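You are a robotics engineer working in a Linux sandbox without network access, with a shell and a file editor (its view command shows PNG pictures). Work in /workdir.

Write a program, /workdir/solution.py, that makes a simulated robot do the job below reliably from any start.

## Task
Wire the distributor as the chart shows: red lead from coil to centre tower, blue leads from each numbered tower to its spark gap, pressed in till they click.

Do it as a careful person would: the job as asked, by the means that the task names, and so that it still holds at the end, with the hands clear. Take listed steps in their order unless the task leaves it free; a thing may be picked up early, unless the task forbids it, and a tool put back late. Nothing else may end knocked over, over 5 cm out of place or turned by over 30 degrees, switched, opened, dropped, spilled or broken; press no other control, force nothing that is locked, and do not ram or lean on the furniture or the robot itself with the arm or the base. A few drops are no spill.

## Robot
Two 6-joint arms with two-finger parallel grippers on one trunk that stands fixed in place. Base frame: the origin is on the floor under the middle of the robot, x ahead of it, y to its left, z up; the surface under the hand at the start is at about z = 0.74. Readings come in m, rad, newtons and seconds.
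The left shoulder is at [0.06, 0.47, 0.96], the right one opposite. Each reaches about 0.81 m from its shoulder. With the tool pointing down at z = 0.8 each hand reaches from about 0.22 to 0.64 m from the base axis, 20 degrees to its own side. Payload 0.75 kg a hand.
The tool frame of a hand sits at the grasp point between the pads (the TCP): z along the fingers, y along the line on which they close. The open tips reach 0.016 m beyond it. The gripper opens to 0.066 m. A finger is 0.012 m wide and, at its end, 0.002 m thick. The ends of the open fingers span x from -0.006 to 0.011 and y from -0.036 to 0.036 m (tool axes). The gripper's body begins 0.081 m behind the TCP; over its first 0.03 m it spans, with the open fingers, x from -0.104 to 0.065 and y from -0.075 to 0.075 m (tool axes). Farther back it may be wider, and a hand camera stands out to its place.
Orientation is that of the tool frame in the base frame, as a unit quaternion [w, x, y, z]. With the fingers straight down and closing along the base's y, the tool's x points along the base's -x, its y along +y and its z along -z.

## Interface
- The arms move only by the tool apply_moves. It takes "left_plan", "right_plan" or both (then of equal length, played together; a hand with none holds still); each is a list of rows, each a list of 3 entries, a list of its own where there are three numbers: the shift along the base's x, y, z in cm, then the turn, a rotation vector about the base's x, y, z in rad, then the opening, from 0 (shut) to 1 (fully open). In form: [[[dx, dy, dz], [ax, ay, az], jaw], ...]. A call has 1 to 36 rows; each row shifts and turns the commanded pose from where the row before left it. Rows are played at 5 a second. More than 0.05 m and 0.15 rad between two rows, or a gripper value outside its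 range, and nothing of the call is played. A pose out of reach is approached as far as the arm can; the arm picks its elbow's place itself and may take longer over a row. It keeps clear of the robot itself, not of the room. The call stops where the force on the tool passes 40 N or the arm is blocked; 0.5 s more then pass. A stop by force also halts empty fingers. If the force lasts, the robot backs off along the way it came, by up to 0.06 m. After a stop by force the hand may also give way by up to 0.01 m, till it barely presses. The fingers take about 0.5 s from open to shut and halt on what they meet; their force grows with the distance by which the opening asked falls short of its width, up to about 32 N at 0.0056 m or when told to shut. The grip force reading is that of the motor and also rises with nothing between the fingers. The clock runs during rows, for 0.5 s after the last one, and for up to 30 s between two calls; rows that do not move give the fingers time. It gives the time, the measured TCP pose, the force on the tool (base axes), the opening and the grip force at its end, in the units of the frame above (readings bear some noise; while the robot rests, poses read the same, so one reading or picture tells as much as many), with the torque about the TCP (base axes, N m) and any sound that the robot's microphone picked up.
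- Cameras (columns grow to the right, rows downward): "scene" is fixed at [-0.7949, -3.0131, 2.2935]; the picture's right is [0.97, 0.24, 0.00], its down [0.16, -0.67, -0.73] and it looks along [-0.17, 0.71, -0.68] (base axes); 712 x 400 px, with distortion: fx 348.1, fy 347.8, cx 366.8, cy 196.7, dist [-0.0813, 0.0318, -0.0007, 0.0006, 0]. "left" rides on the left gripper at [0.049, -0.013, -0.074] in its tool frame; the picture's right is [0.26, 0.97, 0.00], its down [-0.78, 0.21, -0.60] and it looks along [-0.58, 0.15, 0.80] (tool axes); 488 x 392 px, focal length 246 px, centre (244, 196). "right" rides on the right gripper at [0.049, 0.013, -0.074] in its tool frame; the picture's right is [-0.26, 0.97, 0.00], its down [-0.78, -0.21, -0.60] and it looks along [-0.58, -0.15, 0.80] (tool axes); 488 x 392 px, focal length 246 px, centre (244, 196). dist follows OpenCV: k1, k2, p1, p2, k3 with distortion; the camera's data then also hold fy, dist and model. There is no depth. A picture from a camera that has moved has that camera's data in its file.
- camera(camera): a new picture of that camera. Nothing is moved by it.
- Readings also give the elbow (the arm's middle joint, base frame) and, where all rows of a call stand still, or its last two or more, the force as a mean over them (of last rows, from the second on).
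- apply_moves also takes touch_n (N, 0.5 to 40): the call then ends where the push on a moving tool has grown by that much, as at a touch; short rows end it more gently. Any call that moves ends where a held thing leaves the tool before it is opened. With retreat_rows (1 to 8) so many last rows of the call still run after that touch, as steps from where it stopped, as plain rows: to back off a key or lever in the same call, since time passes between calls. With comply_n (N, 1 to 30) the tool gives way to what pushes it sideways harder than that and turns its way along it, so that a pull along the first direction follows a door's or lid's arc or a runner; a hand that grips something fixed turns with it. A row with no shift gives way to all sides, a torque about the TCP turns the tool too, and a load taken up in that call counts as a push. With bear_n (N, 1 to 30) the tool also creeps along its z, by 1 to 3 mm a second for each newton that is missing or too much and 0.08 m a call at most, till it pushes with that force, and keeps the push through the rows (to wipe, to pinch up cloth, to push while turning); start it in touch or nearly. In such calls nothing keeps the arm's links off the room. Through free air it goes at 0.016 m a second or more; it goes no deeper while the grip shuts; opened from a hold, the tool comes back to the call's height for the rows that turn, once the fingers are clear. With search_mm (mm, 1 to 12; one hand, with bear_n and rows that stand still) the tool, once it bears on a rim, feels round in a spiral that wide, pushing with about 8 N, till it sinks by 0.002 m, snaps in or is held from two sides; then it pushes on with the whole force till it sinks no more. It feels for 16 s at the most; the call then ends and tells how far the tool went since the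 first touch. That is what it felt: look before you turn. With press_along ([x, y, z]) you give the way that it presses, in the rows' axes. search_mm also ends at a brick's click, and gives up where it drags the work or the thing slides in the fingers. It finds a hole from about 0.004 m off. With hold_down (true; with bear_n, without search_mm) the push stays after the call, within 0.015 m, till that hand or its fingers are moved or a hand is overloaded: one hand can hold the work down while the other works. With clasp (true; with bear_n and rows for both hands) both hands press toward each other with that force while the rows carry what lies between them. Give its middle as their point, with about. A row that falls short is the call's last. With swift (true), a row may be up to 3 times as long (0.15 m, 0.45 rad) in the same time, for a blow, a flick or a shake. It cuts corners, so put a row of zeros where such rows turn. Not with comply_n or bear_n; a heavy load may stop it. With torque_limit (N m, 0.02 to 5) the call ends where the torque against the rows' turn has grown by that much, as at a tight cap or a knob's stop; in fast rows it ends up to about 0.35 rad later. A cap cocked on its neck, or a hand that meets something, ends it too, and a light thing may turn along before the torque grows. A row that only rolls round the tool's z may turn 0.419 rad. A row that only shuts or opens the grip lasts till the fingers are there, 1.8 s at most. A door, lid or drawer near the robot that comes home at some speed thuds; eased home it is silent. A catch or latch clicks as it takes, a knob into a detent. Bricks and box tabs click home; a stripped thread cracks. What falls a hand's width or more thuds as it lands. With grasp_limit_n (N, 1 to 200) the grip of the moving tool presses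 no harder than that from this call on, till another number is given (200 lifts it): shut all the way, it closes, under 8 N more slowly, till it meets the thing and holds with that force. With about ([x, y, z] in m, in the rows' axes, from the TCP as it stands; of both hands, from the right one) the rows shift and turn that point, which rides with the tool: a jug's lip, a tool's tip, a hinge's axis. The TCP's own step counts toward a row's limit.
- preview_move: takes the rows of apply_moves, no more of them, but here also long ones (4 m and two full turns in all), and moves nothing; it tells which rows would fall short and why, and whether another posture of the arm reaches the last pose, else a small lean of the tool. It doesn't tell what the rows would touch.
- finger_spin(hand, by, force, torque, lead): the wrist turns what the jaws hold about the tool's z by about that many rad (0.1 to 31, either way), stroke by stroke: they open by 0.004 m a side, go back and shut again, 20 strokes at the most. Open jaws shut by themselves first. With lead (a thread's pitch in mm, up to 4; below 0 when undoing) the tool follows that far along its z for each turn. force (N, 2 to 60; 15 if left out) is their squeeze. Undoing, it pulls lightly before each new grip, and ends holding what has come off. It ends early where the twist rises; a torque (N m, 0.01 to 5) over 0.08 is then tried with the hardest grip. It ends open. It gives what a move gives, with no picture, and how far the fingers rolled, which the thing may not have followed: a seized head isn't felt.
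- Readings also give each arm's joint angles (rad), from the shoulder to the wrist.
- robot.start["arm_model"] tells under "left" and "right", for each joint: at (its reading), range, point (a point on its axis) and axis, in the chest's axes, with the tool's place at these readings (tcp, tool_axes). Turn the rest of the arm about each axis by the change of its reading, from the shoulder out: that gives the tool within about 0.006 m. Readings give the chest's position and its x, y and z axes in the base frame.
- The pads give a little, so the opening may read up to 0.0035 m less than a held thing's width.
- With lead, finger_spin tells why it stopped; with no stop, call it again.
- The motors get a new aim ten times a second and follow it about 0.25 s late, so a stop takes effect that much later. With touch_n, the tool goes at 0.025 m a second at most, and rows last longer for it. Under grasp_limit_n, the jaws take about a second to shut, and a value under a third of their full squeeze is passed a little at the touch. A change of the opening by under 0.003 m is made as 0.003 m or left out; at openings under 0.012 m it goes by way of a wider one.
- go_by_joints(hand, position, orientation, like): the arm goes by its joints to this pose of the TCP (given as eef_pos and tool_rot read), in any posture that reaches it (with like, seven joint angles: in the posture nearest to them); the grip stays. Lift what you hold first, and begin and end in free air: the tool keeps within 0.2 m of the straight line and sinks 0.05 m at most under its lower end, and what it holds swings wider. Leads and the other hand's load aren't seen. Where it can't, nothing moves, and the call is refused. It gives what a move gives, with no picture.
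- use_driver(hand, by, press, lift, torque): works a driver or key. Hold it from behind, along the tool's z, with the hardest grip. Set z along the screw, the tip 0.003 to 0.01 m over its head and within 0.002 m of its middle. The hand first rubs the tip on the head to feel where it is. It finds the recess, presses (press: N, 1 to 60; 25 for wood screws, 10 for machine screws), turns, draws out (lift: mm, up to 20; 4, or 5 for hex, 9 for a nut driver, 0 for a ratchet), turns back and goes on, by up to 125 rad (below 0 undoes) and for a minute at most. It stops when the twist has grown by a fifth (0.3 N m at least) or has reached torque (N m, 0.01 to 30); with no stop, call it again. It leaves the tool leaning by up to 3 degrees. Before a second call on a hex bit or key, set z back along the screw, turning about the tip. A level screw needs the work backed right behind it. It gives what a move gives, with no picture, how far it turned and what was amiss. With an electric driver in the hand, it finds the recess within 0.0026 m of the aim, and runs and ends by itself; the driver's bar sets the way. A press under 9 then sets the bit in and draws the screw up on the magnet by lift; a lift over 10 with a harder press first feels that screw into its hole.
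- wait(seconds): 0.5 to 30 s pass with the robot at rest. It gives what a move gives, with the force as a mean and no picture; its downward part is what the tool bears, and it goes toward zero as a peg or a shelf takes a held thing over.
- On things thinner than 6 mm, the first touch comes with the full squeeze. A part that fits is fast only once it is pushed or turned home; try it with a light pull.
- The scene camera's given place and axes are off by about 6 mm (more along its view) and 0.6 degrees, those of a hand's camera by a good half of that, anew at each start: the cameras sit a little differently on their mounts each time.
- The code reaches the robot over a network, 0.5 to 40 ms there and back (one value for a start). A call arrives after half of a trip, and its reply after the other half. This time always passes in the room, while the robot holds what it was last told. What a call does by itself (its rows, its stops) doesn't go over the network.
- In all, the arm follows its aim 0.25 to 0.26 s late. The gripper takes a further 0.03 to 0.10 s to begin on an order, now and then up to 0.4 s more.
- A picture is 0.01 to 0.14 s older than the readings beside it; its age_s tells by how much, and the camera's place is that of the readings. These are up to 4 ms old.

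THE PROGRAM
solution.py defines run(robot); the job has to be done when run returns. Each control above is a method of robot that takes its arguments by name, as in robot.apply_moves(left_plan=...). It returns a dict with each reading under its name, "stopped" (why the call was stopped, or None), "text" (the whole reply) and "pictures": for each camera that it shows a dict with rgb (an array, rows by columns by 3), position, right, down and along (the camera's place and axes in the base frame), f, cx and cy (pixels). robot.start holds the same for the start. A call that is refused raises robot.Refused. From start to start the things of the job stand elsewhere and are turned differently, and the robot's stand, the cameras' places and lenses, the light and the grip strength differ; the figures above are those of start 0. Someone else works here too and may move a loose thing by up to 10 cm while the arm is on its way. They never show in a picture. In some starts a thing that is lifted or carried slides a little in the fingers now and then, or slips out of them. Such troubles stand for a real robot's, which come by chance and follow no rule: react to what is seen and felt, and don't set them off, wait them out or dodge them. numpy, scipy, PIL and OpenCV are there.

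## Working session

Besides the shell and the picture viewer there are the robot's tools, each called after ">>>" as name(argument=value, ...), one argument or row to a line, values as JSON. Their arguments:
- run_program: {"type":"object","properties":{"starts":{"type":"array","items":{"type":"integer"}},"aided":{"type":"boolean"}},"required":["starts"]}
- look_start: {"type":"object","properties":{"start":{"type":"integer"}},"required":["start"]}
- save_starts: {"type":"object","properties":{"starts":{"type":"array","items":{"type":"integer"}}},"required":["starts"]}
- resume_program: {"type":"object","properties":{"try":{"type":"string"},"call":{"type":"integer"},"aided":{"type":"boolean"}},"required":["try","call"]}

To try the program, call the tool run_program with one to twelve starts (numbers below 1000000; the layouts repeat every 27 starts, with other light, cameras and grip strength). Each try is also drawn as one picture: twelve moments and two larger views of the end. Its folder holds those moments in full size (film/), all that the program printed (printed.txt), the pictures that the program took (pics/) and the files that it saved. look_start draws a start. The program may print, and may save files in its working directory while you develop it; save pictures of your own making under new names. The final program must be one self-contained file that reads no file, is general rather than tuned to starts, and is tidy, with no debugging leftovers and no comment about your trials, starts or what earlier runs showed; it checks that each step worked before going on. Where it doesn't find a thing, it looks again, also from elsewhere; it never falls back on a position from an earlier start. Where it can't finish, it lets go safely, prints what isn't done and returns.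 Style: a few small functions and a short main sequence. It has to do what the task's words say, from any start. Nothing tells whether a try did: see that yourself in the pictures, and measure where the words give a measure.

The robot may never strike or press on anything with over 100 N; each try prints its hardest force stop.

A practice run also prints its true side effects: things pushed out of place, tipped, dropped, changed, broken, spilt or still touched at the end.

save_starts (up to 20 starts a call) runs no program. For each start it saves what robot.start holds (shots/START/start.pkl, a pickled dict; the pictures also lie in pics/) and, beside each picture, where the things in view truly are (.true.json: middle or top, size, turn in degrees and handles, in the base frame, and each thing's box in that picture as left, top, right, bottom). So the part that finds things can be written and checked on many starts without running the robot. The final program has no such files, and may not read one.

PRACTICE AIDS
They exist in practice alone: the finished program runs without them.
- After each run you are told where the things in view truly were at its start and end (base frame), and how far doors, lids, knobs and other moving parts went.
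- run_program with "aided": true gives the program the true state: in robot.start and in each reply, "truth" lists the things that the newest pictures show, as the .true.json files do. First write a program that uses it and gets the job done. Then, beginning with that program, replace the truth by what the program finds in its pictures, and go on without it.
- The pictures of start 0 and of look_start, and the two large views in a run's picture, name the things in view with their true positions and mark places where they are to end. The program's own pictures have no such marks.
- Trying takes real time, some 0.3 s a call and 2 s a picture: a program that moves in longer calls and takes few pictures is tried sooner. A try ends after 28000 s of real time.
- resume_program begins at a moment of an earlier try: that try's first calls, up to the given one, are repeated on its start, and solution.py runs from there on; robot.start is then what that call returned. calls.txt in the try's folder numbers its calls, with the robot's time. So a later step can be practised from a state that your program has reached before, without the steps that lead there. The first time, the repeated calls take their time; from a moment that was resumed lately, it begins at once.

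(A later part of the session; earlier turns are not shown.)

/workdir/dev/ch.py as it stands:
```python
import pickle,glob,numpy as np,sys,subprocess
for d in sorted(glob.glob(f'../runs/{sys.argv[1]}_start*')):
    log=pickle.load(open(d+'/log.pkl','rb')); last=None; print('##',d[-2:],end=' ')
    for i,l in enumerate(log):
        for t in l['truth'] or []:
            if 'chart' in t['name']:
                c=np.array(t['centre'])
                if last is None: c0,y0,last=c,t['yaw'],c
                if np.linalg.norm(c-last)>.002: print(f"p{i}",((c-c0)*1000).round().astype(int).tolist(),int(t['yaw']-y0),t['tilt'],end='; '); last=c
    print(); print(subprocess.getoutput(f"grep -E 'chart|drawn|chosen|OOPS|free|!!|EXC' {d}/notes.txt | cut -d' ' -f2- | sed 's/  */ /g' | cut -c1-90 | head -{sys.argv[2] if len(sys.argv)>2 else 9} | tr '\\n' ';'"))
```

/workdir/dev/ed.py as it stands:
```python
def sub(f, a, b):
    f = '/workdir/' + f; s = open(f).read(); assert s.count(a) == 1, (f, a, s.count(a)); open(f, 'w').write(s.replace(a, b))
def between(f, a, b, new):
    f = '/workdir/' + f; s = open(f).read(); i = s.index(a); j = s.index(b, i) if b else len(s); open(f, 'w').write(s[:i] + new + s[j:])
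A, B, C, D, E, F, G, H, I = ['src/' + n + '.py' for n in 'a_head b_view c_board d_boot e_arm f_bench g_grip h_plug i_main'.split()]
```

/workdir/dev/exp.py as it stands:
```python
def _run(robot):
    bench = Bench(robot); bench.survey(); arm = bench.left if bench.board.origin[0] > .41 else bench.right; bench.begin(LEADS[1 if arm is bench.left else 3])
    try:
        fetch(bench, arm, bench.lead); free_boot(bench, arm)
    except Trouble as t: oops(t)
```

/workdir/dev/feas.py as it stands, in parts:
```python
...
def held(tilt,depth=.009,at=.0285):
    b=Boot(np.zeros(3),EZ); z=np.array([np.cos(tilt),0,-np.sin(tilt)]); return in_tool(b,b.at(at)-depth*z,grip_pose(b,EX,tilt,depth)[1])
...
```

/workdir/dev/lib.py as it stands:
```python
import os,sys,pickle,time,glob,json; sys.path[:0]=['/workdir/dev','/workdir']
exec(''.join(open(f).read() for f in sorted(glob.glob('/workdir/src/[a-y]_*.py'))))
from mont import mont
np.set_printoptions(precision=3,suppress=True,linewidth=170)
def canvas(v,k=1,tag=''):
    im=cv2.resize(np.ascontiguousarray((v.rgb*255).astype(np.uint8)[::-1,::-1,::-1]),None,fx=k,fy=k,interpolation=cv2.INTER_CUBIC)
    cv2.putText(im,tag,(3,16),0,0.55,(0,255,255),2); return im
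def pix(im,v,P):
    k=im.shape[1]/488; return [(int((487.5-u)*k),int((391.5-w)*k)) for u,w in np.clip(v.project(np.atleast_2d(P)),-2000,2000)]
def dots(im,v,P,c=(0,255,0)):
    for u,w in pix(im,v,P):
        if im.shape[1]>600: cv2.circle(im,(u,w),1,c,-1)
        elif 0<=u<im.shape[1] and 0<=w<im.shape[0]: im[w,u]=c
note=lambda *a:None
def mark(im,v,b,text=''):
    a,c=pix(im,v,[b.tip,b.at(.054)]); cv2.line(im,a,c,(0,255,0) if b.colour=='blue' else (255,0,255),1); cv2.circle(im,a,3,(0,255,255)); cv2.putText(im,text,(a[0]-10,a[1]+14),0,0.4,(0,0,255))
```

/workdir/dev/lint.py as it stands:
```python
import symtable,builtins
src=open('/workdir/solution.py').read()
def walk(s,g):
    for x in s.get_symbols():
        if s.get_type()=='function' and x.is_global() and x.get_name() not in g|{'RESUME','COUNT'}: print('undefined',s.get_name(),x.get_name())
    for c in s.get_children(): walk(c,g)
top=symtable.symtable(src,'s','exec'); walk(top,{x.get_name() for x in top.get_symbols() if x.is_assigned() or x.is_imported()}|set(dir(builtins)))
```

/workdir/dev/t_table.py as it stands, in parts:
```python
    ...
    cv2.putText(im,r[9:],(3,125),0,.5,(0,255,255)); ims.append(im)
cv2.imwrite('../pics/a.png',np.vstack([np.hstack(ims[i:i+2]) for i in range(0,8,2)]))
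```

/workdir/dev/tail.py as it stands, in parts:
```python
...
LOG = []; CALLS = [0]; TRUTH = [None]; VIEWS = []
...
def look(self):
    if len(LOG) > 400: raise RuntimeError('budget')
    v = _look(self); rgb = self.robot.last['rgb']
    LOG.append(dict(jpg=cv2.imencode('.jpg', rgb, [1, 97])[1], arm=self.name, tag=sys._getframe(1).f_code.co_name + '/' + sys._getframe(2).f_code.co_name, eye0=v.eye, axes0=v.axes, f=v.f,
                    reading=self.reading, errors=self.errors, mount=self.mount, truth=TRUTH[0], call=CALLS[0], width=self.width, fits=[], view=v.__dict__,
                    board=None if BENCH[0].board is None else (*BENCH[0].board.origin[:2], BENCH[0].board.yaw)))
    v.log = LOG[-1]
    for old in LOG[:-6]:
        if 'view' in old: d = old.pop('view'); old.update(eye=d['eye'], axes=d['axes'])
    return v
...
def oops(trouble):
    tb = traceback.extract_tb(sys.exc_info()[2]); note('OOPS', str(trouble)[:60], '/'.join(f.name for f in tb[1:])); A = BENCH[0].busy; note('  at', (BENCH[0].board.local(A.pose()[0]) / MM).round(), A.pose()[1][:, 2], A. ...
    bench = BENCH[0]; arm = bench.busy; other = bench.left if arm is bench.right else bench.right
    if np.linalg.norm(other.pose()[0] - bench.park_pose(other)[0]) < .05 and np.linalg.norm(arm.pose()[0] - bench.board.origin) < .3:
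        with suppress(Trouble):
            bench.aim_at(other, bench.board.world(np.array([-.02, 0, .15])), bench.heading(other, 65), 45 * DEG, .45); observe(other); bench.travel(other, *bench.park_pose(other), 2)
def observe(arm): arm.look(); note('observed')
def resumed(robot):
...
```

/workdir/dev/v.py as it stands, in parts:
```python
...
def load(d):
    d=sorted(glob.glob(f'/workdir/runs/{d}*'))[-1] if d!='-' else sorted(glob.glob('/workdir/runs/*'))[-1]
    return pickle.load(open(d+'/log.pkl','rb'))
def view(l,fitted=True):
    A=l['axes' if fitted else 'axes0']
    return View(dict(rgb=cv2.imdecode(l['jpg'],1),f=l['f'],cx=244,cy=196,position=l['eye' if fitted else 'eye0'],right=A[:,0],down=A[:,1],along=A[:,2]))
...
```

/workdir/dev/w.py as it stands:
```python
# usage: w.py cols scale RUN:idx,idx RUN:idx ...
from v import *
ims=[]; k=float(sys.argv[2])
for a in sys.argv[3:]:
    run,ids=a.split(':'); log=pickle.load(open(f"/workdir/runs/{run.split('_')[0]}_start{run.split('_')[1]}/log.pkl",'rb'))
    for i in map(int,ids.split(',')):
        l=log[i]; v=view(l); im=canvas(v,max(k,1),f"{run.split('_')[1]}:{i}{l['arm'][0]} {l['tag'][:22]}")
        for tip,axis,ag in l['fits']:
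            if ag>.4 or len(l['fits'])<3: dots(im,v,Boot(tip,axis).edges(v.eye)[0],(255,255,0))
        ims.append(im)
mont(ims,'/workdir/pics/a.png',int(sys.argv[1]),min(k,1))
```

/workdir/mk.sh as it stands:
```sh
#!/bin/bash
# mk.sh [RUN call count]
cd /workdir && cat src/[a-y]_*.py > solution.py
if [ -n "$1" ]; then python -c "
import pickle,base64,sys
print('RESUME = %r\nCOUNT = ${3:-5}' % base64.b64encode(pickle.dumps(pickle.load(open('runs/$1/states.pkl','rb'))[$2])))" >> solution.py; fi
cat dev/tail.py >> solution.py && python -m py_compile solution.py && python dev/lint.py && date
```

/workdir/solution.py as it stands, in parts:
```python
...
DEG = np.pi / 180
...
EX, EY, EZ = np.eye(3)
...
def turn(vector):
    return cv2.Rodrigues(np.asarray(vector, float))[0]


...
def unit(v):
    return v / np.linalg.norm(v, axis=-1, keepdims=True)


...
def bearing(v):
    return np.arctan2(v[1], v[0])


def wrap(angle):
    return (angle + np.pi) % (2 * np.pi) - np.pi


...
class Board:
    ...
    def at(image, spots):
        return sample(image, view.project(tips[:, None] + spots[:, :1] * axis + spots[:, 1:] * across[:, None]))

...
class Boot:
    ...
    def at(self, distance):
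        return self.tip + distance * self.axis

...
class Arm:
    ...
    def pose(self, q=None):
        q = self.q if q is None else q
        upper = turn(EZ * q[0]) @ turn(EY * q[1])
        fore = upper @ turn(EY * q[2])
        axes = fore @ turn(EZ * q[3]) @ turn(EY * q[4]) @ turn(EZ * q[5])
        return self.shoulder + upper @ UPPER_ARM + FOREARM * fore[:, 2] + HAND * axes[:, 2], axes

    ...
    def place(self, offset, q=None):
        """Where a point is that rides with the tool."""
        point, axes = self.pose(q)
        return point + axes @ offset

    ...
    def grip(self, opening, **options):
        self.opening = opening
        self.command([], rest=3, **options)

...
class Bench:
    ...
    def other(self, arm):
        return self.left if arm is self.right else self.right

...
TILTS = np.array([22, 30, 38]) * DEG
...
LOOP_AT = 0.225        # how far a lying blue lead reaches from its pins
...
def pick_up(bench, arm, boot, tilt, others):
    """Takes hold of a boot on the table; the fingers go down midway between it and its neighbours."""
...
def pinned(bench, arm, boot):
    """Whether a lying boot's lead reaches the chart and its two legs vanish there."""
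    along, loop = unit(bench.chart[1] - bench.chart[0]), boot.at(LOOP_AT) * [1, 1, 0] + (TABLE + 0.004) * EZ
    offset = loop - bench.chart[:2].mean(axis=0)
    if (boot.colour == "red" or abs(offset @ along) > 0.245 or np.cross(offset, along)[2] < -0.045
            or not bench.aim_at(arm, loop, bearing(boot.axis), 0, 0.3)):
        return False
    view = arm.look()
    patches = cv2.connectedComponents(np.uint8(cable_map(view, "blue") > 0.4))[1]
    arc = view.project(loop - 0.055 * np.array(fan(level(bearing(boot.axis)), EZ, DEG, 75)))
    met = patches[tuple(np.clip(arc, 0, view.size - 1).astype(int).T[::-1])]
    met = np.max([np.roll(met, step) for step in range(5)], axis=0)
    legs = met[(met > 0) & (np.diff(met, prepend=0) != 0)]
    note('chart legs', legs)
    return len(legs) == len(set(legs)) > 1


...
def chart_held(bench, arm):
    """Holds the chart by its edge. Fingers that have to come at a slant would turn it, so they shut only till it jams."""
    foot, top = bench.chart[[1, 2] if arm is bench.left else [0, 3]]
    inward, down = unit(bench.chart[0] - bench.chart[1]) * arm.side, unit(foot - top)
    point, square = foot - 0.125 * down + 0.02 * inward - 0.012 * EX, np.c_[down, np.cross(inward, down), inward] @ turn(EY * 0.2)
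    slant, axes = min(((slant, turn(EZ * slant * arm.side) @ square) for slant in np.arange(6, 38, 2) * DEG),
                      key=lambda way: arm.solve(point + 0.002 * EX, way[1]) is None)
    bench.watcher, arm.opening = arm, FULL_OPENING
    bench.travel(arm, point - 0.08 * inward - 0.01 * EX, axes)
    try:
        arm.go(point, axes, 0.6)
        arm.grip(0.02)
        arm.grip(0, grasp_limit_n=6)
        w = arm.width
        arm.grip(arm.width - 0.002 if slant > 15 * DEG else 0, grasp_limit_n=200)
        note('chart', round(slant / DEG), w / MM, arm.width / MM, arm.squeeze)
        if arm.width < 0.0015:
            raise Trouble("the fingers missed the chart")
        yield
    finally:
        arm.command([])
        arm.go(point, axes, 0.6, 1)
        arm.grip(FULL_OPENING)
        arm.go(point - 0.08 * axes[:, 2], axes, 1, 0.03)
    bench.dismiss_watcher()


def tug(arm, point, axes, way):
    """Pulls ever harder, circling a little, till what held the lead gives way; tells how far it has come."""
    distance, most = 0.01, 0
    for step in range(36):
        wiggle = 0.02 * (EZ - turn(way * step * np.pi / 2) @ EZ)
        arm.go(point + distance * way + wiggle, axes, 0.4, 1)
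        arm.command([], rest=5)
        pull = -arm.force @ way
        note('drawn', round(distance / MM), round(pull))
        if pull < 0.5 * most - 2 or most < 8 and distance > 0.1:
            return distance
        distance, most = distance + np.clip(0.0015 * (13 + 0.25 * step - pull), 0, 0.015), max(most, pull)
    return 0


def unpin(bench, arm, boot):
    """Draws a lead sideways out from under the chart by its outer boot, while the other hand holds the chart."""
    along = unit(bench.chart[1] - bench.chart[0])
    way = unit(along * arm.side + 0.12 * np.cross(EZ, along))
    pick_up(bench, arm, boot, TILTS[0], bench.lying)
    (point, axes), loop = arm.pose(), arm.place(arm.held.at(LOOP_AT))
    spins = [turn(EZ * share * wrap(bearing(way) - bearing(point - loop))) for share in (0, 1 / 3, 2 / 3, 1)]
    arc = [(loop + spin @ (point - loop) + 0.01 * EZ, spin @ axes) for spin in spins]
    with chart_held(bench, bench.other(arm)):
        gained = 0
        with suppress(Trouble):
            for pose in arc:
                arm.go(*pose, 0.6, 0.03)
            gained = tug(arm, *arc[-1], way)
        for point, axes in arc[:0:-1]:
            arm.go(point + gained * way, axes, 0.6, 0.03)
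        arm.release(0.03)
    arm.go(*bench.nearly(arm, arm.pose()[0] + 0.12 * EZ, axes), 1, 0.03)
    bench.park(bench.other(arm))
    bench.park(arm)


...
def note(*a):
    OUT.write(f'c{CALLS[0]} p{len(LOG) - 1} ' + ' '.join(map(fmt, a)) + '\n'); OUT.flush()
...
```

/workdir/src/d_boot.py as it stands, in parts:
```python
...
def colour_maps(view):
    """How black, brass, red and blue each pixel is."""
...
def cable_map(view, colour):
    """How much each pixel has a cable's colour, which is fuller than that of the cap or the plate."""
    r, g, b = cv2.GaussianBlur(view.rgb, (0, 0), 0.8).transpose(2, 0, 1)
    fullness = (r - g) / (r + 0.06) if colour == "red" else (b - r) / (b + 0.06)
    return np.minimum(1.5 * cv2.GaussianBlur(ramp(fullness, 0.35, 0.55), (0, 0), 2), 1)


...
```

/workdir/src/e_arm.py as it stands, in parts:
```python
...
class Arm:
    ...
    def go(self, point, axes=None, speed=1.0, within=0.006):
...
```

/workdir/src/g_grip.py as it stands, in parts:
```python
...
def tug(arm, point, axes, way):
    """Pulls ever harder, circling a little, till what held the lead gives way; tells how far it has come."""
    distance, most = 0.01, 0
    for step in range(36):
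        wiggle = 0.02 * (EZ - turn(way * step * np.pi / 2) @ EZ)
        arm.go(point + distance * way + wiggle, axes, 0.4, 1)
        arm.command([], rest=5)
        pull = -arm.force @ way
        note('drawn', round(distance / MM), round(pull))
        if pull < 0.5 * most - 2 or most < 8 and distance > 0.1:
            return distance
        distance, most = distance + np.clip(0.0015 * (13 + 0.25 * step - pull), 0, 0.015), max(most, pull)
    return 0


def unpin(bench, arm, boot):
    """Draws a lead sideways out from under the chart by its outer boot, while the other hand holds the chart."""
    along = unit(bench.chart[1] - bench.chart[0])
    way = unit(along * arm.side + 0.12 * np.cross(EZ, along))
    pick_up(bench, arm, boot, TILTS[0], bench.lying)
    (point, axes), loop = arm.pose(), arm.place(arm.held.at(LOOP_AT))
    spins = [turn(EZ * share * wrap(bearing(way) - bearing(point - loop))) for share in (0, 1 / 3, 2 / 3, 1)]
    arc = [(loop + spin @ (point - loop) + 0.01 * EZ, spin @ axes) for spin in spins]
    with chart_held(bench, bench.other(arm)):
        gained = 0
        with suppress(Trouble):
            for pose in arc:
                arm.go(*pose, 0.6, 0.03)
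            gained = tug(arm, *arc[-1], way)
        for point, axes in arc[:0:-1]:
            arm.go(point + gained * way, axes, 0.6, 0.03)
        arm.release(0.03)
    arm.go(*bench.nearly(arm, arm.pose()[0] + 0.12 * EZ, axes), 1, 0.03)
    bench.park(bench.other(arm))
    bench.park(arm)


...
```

>>> run_program(
  starts=[10,37,64,91],
  aided=true,
)

```text
start 10: the program ran to its end; ended at 311 s after 150 calls; force stops 0; side effects: wj lead a is still touched; picture: runs/040_start10/film.png
truly, at the start (base frame, m): red ignition lead middle [0.394, 0.331, 0.744]; lead boot middle [0.313, 0.385, 0.748], turned -128.0 degrees; lead boot middle [0.286, 0.35, 0.748], turned -127.0 degrees; blue ignition lead middle [0.515, 0.425, 0.745]; lead boot middle [0.397, 0.461, 0.748], turned -99.0 degrees; lead boot middle [0.392, 0.421, 0.749], turned -95.0 degrees; blue ignition lead middle [0.416, -0.067, 0.744]; lead boot middle [0.292, -0.049, 0.748], turned -84.0 degrees; lead boot middle [0.296, -0.093, 0.748], turned -84.0 degrees; blue ignition lead middle [0.514, -0.227, 0.744]; lead boot middle [0.392, -0.202, 0.748], turned -91.0 degrees; lead boot middle [0.391, -0.246, 0.748], turned -91.0 degrees; blue ignition lead middle [0.506, -0.315, 0.744]; lead boot middle [0.383, -0.296, 0.748], turned -89.0 degrees; lead boot middle [0.384, -0.34, 0.748], turned -89.0 degrees; wiring chart middle [0.674, 0.231, 0.874], turned -98.0 degrees
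truly, at the end (base frame, m): red ignition lead middle [0.394, 0.331, 0.744]; lead boot middle [0.313, 0.385, 0.748], turned -128.0 degrees; lead boot middle [0.286, 0.35, 0.748], turned -127.0 degrees; blue ignition lead middle [0.536, 0.5, 0.746]; lead boot middle [0.465, 0.614, 0.749], turned -140.0 degrees; lead boot middle [0.415, 0.527, 0.749], turned -112.0 degrees; blue ignition lead middle [0.416, -0.067, 0.744]; lead boot middle [0.292, -0.049, 0.748], turned -84.0 degrees; lead boot middle [0.296, -0.093, 0.748], turned -84.0 degrees; blue ignition lead middle [0.514, -0.227, 0.744]; lead boot middle [0.392, -0.202, 0.748], turned -91.0 degrees; lead boot middle [0.391, -0.246, 0.748], turned -91.0 degrees; blue ignition lead middle [0.506, -0.315, 0.744]; lead boot middle [0.383, -0.296, 0.748], turned -89.0 degrees; lead boot middle [0.384, -0.34, 0.748], turned -89.0 degrees; wiring chart middle [0.676, 0.27, 0.874], turned -100.0 degrees

start 37: the program ran to its end; ended at 358 s after 168 calls; force stops 0; side effects: wj lead b is still touched; picture: runs/040_start37/film.png
truly, at the start (base frame, m): red ignition lead middle [0.394, 0.331, 0.744]; lead boot middle [0.313, 0.385, 0.748], turned -128.0 degrees; lead boot middle [0.286, 0.35, 0.748], turned -127.0 degrees; blue ignition lead middle [0.515, 0.425, 0.745]; lead boot middle [0.397, 0.461, 0.748], turned -99.0 degrees; lead boot middle [0.392, 0.421, 0.749], turned -95.0 degrees; blue ignition lead middle [0.416, -0.067, 0.744]; lead boot middle [0.292, -0.049, 0.748], turned -84.0 degrees; lead boot middle [0.296, -0.093, 0.748], turned -84.0 degrees; blue ignition lead middle [0.514, -0.227, 0.744]; lead boot middle [0.392, -0.202, 0.748], turned -91.0 degrees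; lead boot middle [0.391, -0.246, 0.748], turned -91.0 degrees; blue ignition lead middle [0.506, -0.315, 0.744]; lead boot middle [0.383, -0.296, 0.748], turned -89.0 degrees; lead boot middle [0.384, -0.34, 0.748], turned -89.0 degrees; wiring chart middle [0.674, 0.231, 0.874], turned -98.0 degrees
truly, at the end (base frame, m): red ignition lead middle [0.394, 0.331, 0.744]; lead boot middle [0.313, 0.385, 0.748], turned -128.0 degrees; lead boot middle [0.286, 0.35, 0.748], turned -127.0 degrees; blue ignition lead middle [0.39, 0.356, 1.027]; lead boot middle [0.386, 0.365, 0.874], turned 139.0 degrees; lead boot middle [0.318, 0.379, 0.965], turned 175.0 degrees; blue ignition lead middle [0.416, -0.067, 0.744]; lead boot middle [0.292, -0.049, 0.748], turned -84.0 degrees; lead boot middle [0.296, -0.093, 0.748], turned -84.0 degrees; blue ignition lead middle [0.514, -0.227, 0.744]; lead boot middle [0.392, -0.202, 0.748], turned -91.0 degrees; lead boot middle [0.391, -0.246, 0.748], turned -91.0 degrees; blue ignition lead middle [0.506, -0.315, 0.744]; lead boot middle [0.383, -0.296, 0.748], turned -89.0 degrees; lead boot middle [0.384, -0.34, 0.748], turned -89.0 degrees; wiring chart middle [0.71, 0.218, 0.873], turned -112.0 degrees

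start 64: the program ran to its end; ended at 225 s after 100 calls; force stops 0; side effects: wj lead b is still touched; picture: runs/040_start64/film.png
truly, at the start (base frame, m): red ignition lead middle [0.394, 0.331, 0.744]; lead boot middle [0.313, 0.385, 0.748], turned -128.0 degrees; lead boot middle [0.286, 0.35, 0.748], turned -127.0 degrees; blue ignition lead middle [0.515, 0.425, 0.745]; lead boot middle [0.397, 0.461, 0.748], turned -99.0 degrees; lead boot middle [0.392, 0.421, 0.749], turned -95.0 degrees; blue ignition lead middle [0.416, -0.067, 0.744]; lead boot middle [0.292, -0.049, 0.748], turned -84.0 degrees; lead boot middle [0.296, -0.093, 0.748], turned -84.0 degrees; blue ignition lead middle [0.514, -0.227, 0.744]; lead boot middle [0.392, -0.202, 0.748], turned -91.0 degrees; lead boot middle [0.391, -0.246, 0.748], turned -91.0 degrees; blue ignition lead middle [0.506, -0.315, 0.744]; lead boot middle [0.383, -0.296, 0.748], turned -89.0 degrees; lead boot middle [0.384, -0.34, 0.748], turned -89.0 degrees
truly, at the end (base frame, m): red ignition lead middle [0.394, 0.331, 0.744]; lead boot middle [0.313, 0.385, 0.748], turned -128.0 degrees; lead boot middle [0.286, 0.35, 0.748], turned -127.0 degrees; blue ignition lead middle [0.374, 0.363, 1.051]; lead boot middle [0.362, 0.367, 0.911], turned 154.0 degrees; lead boot middle [0.317, 0.377, 0.965], turned 177.0 degrees; blue ignition lead middle [0.416, -0.067, 0.744]; lead boot middle [0.292, -0.049, 0.748], turned -84.0 degrees; lead boot middle [0.296, -0.093, 0.748], turned -84.0 degrees; blue ignition lead middle [0.514, -0.227, 0.744]; lead boot middle [0.392, -0.202, 0.748], turned -91.0 degrees; lead boot middle [0.391, -0.246, 0.748], turned -91.0 degrees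; blue ignition lead middle [0.506, -0.315, 0.744]; lead boot middle [0.383, -0.296, 0.748], turned -89.0 degrees; lead boot middle [0.384, -0.34, 0.748], turned -89.0 degrees; wiring chart middle [0.688, 0.244, 0.873], turned -102.0 degrees

start 91: the program ran to its end; ended at 399 s after 197 calls; force stops 0; side effects: wj lead b is still touched; picture: runs/040_start91/film.png
truly, at the start (base frame, m): red ignition lead middle [0.394, 0.331, 0.744]; lead boot middle [0.313, 0.385, 0.748], turned -128.0 degrees; lead boot middle [0.286, 0.35, 0.748], turned -127.0 degrees; blue ignition lead middle [0.515, 0.425, 0.745]; lead boot middle [0.397, 0.461, 0.748], turned -99.0 degrees; lead boot middle [0.392, 0.421, 0.749], turned -95.0 degrees; blue ignition lead middle [0.416, -0.067, 0.744]; lead boot middle [0.292, -0.049, 0.748], turned -84.0 degrees; lead boot middle [0.296, -0.093, 0.748], turned -84.0 degrees; blue ignition lead middle [0.514, -0.227, 0.744]; lead boot middle [0.392, -0.202, 0.748], turned -91.0 degrees; lead boot middle [0.391, -0.246, 0.748], turned -91.0 degrees; blue ignition lead middle [0.506, -0.315, 0.744]; lead boot middle [0.383, -0.296, 0.748], turned -89.0 degrees; lead boot middle [0.384, -0.34, 0.748], turned -89.0 degrees; wiring chart middle [0.674, 0.231, 0.874], turned -98.0 degrees
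truly, at the end (base frame, m): red ignition lead middle [0.394, 0.331, 0.744]; lead boot middle [0.313, 0.385, 0.748], turned -128.0 degrees; lead boot middle [0.286, 0.35, 0.748], turned -127.0 degrees; blue ignition lead middle [0.563, 0.5, 0.745]; lead boot middle [0.519, 0.622, 0.749], turned -157.0 degrees; lead boot middle [0.478, 0.584, 0.749], turned -140.0 degrees; blue ignition lead middle [0.416, -0.067, 0.744]; lead boot middle [0.391, -0.246, 0.748], turned -91.0 degrees; blue ignition lead middle [0.506, -0.315, 0.744]; lead boot middle [0.383, -0.296, 0.748], turned -89.0 degrees; lead boot middle [0.384, -0.34, 0.748], turned -89.0 degrees; wiring chart middle [0.712, 0.256, 0.873], turned -108.0 degrees
```

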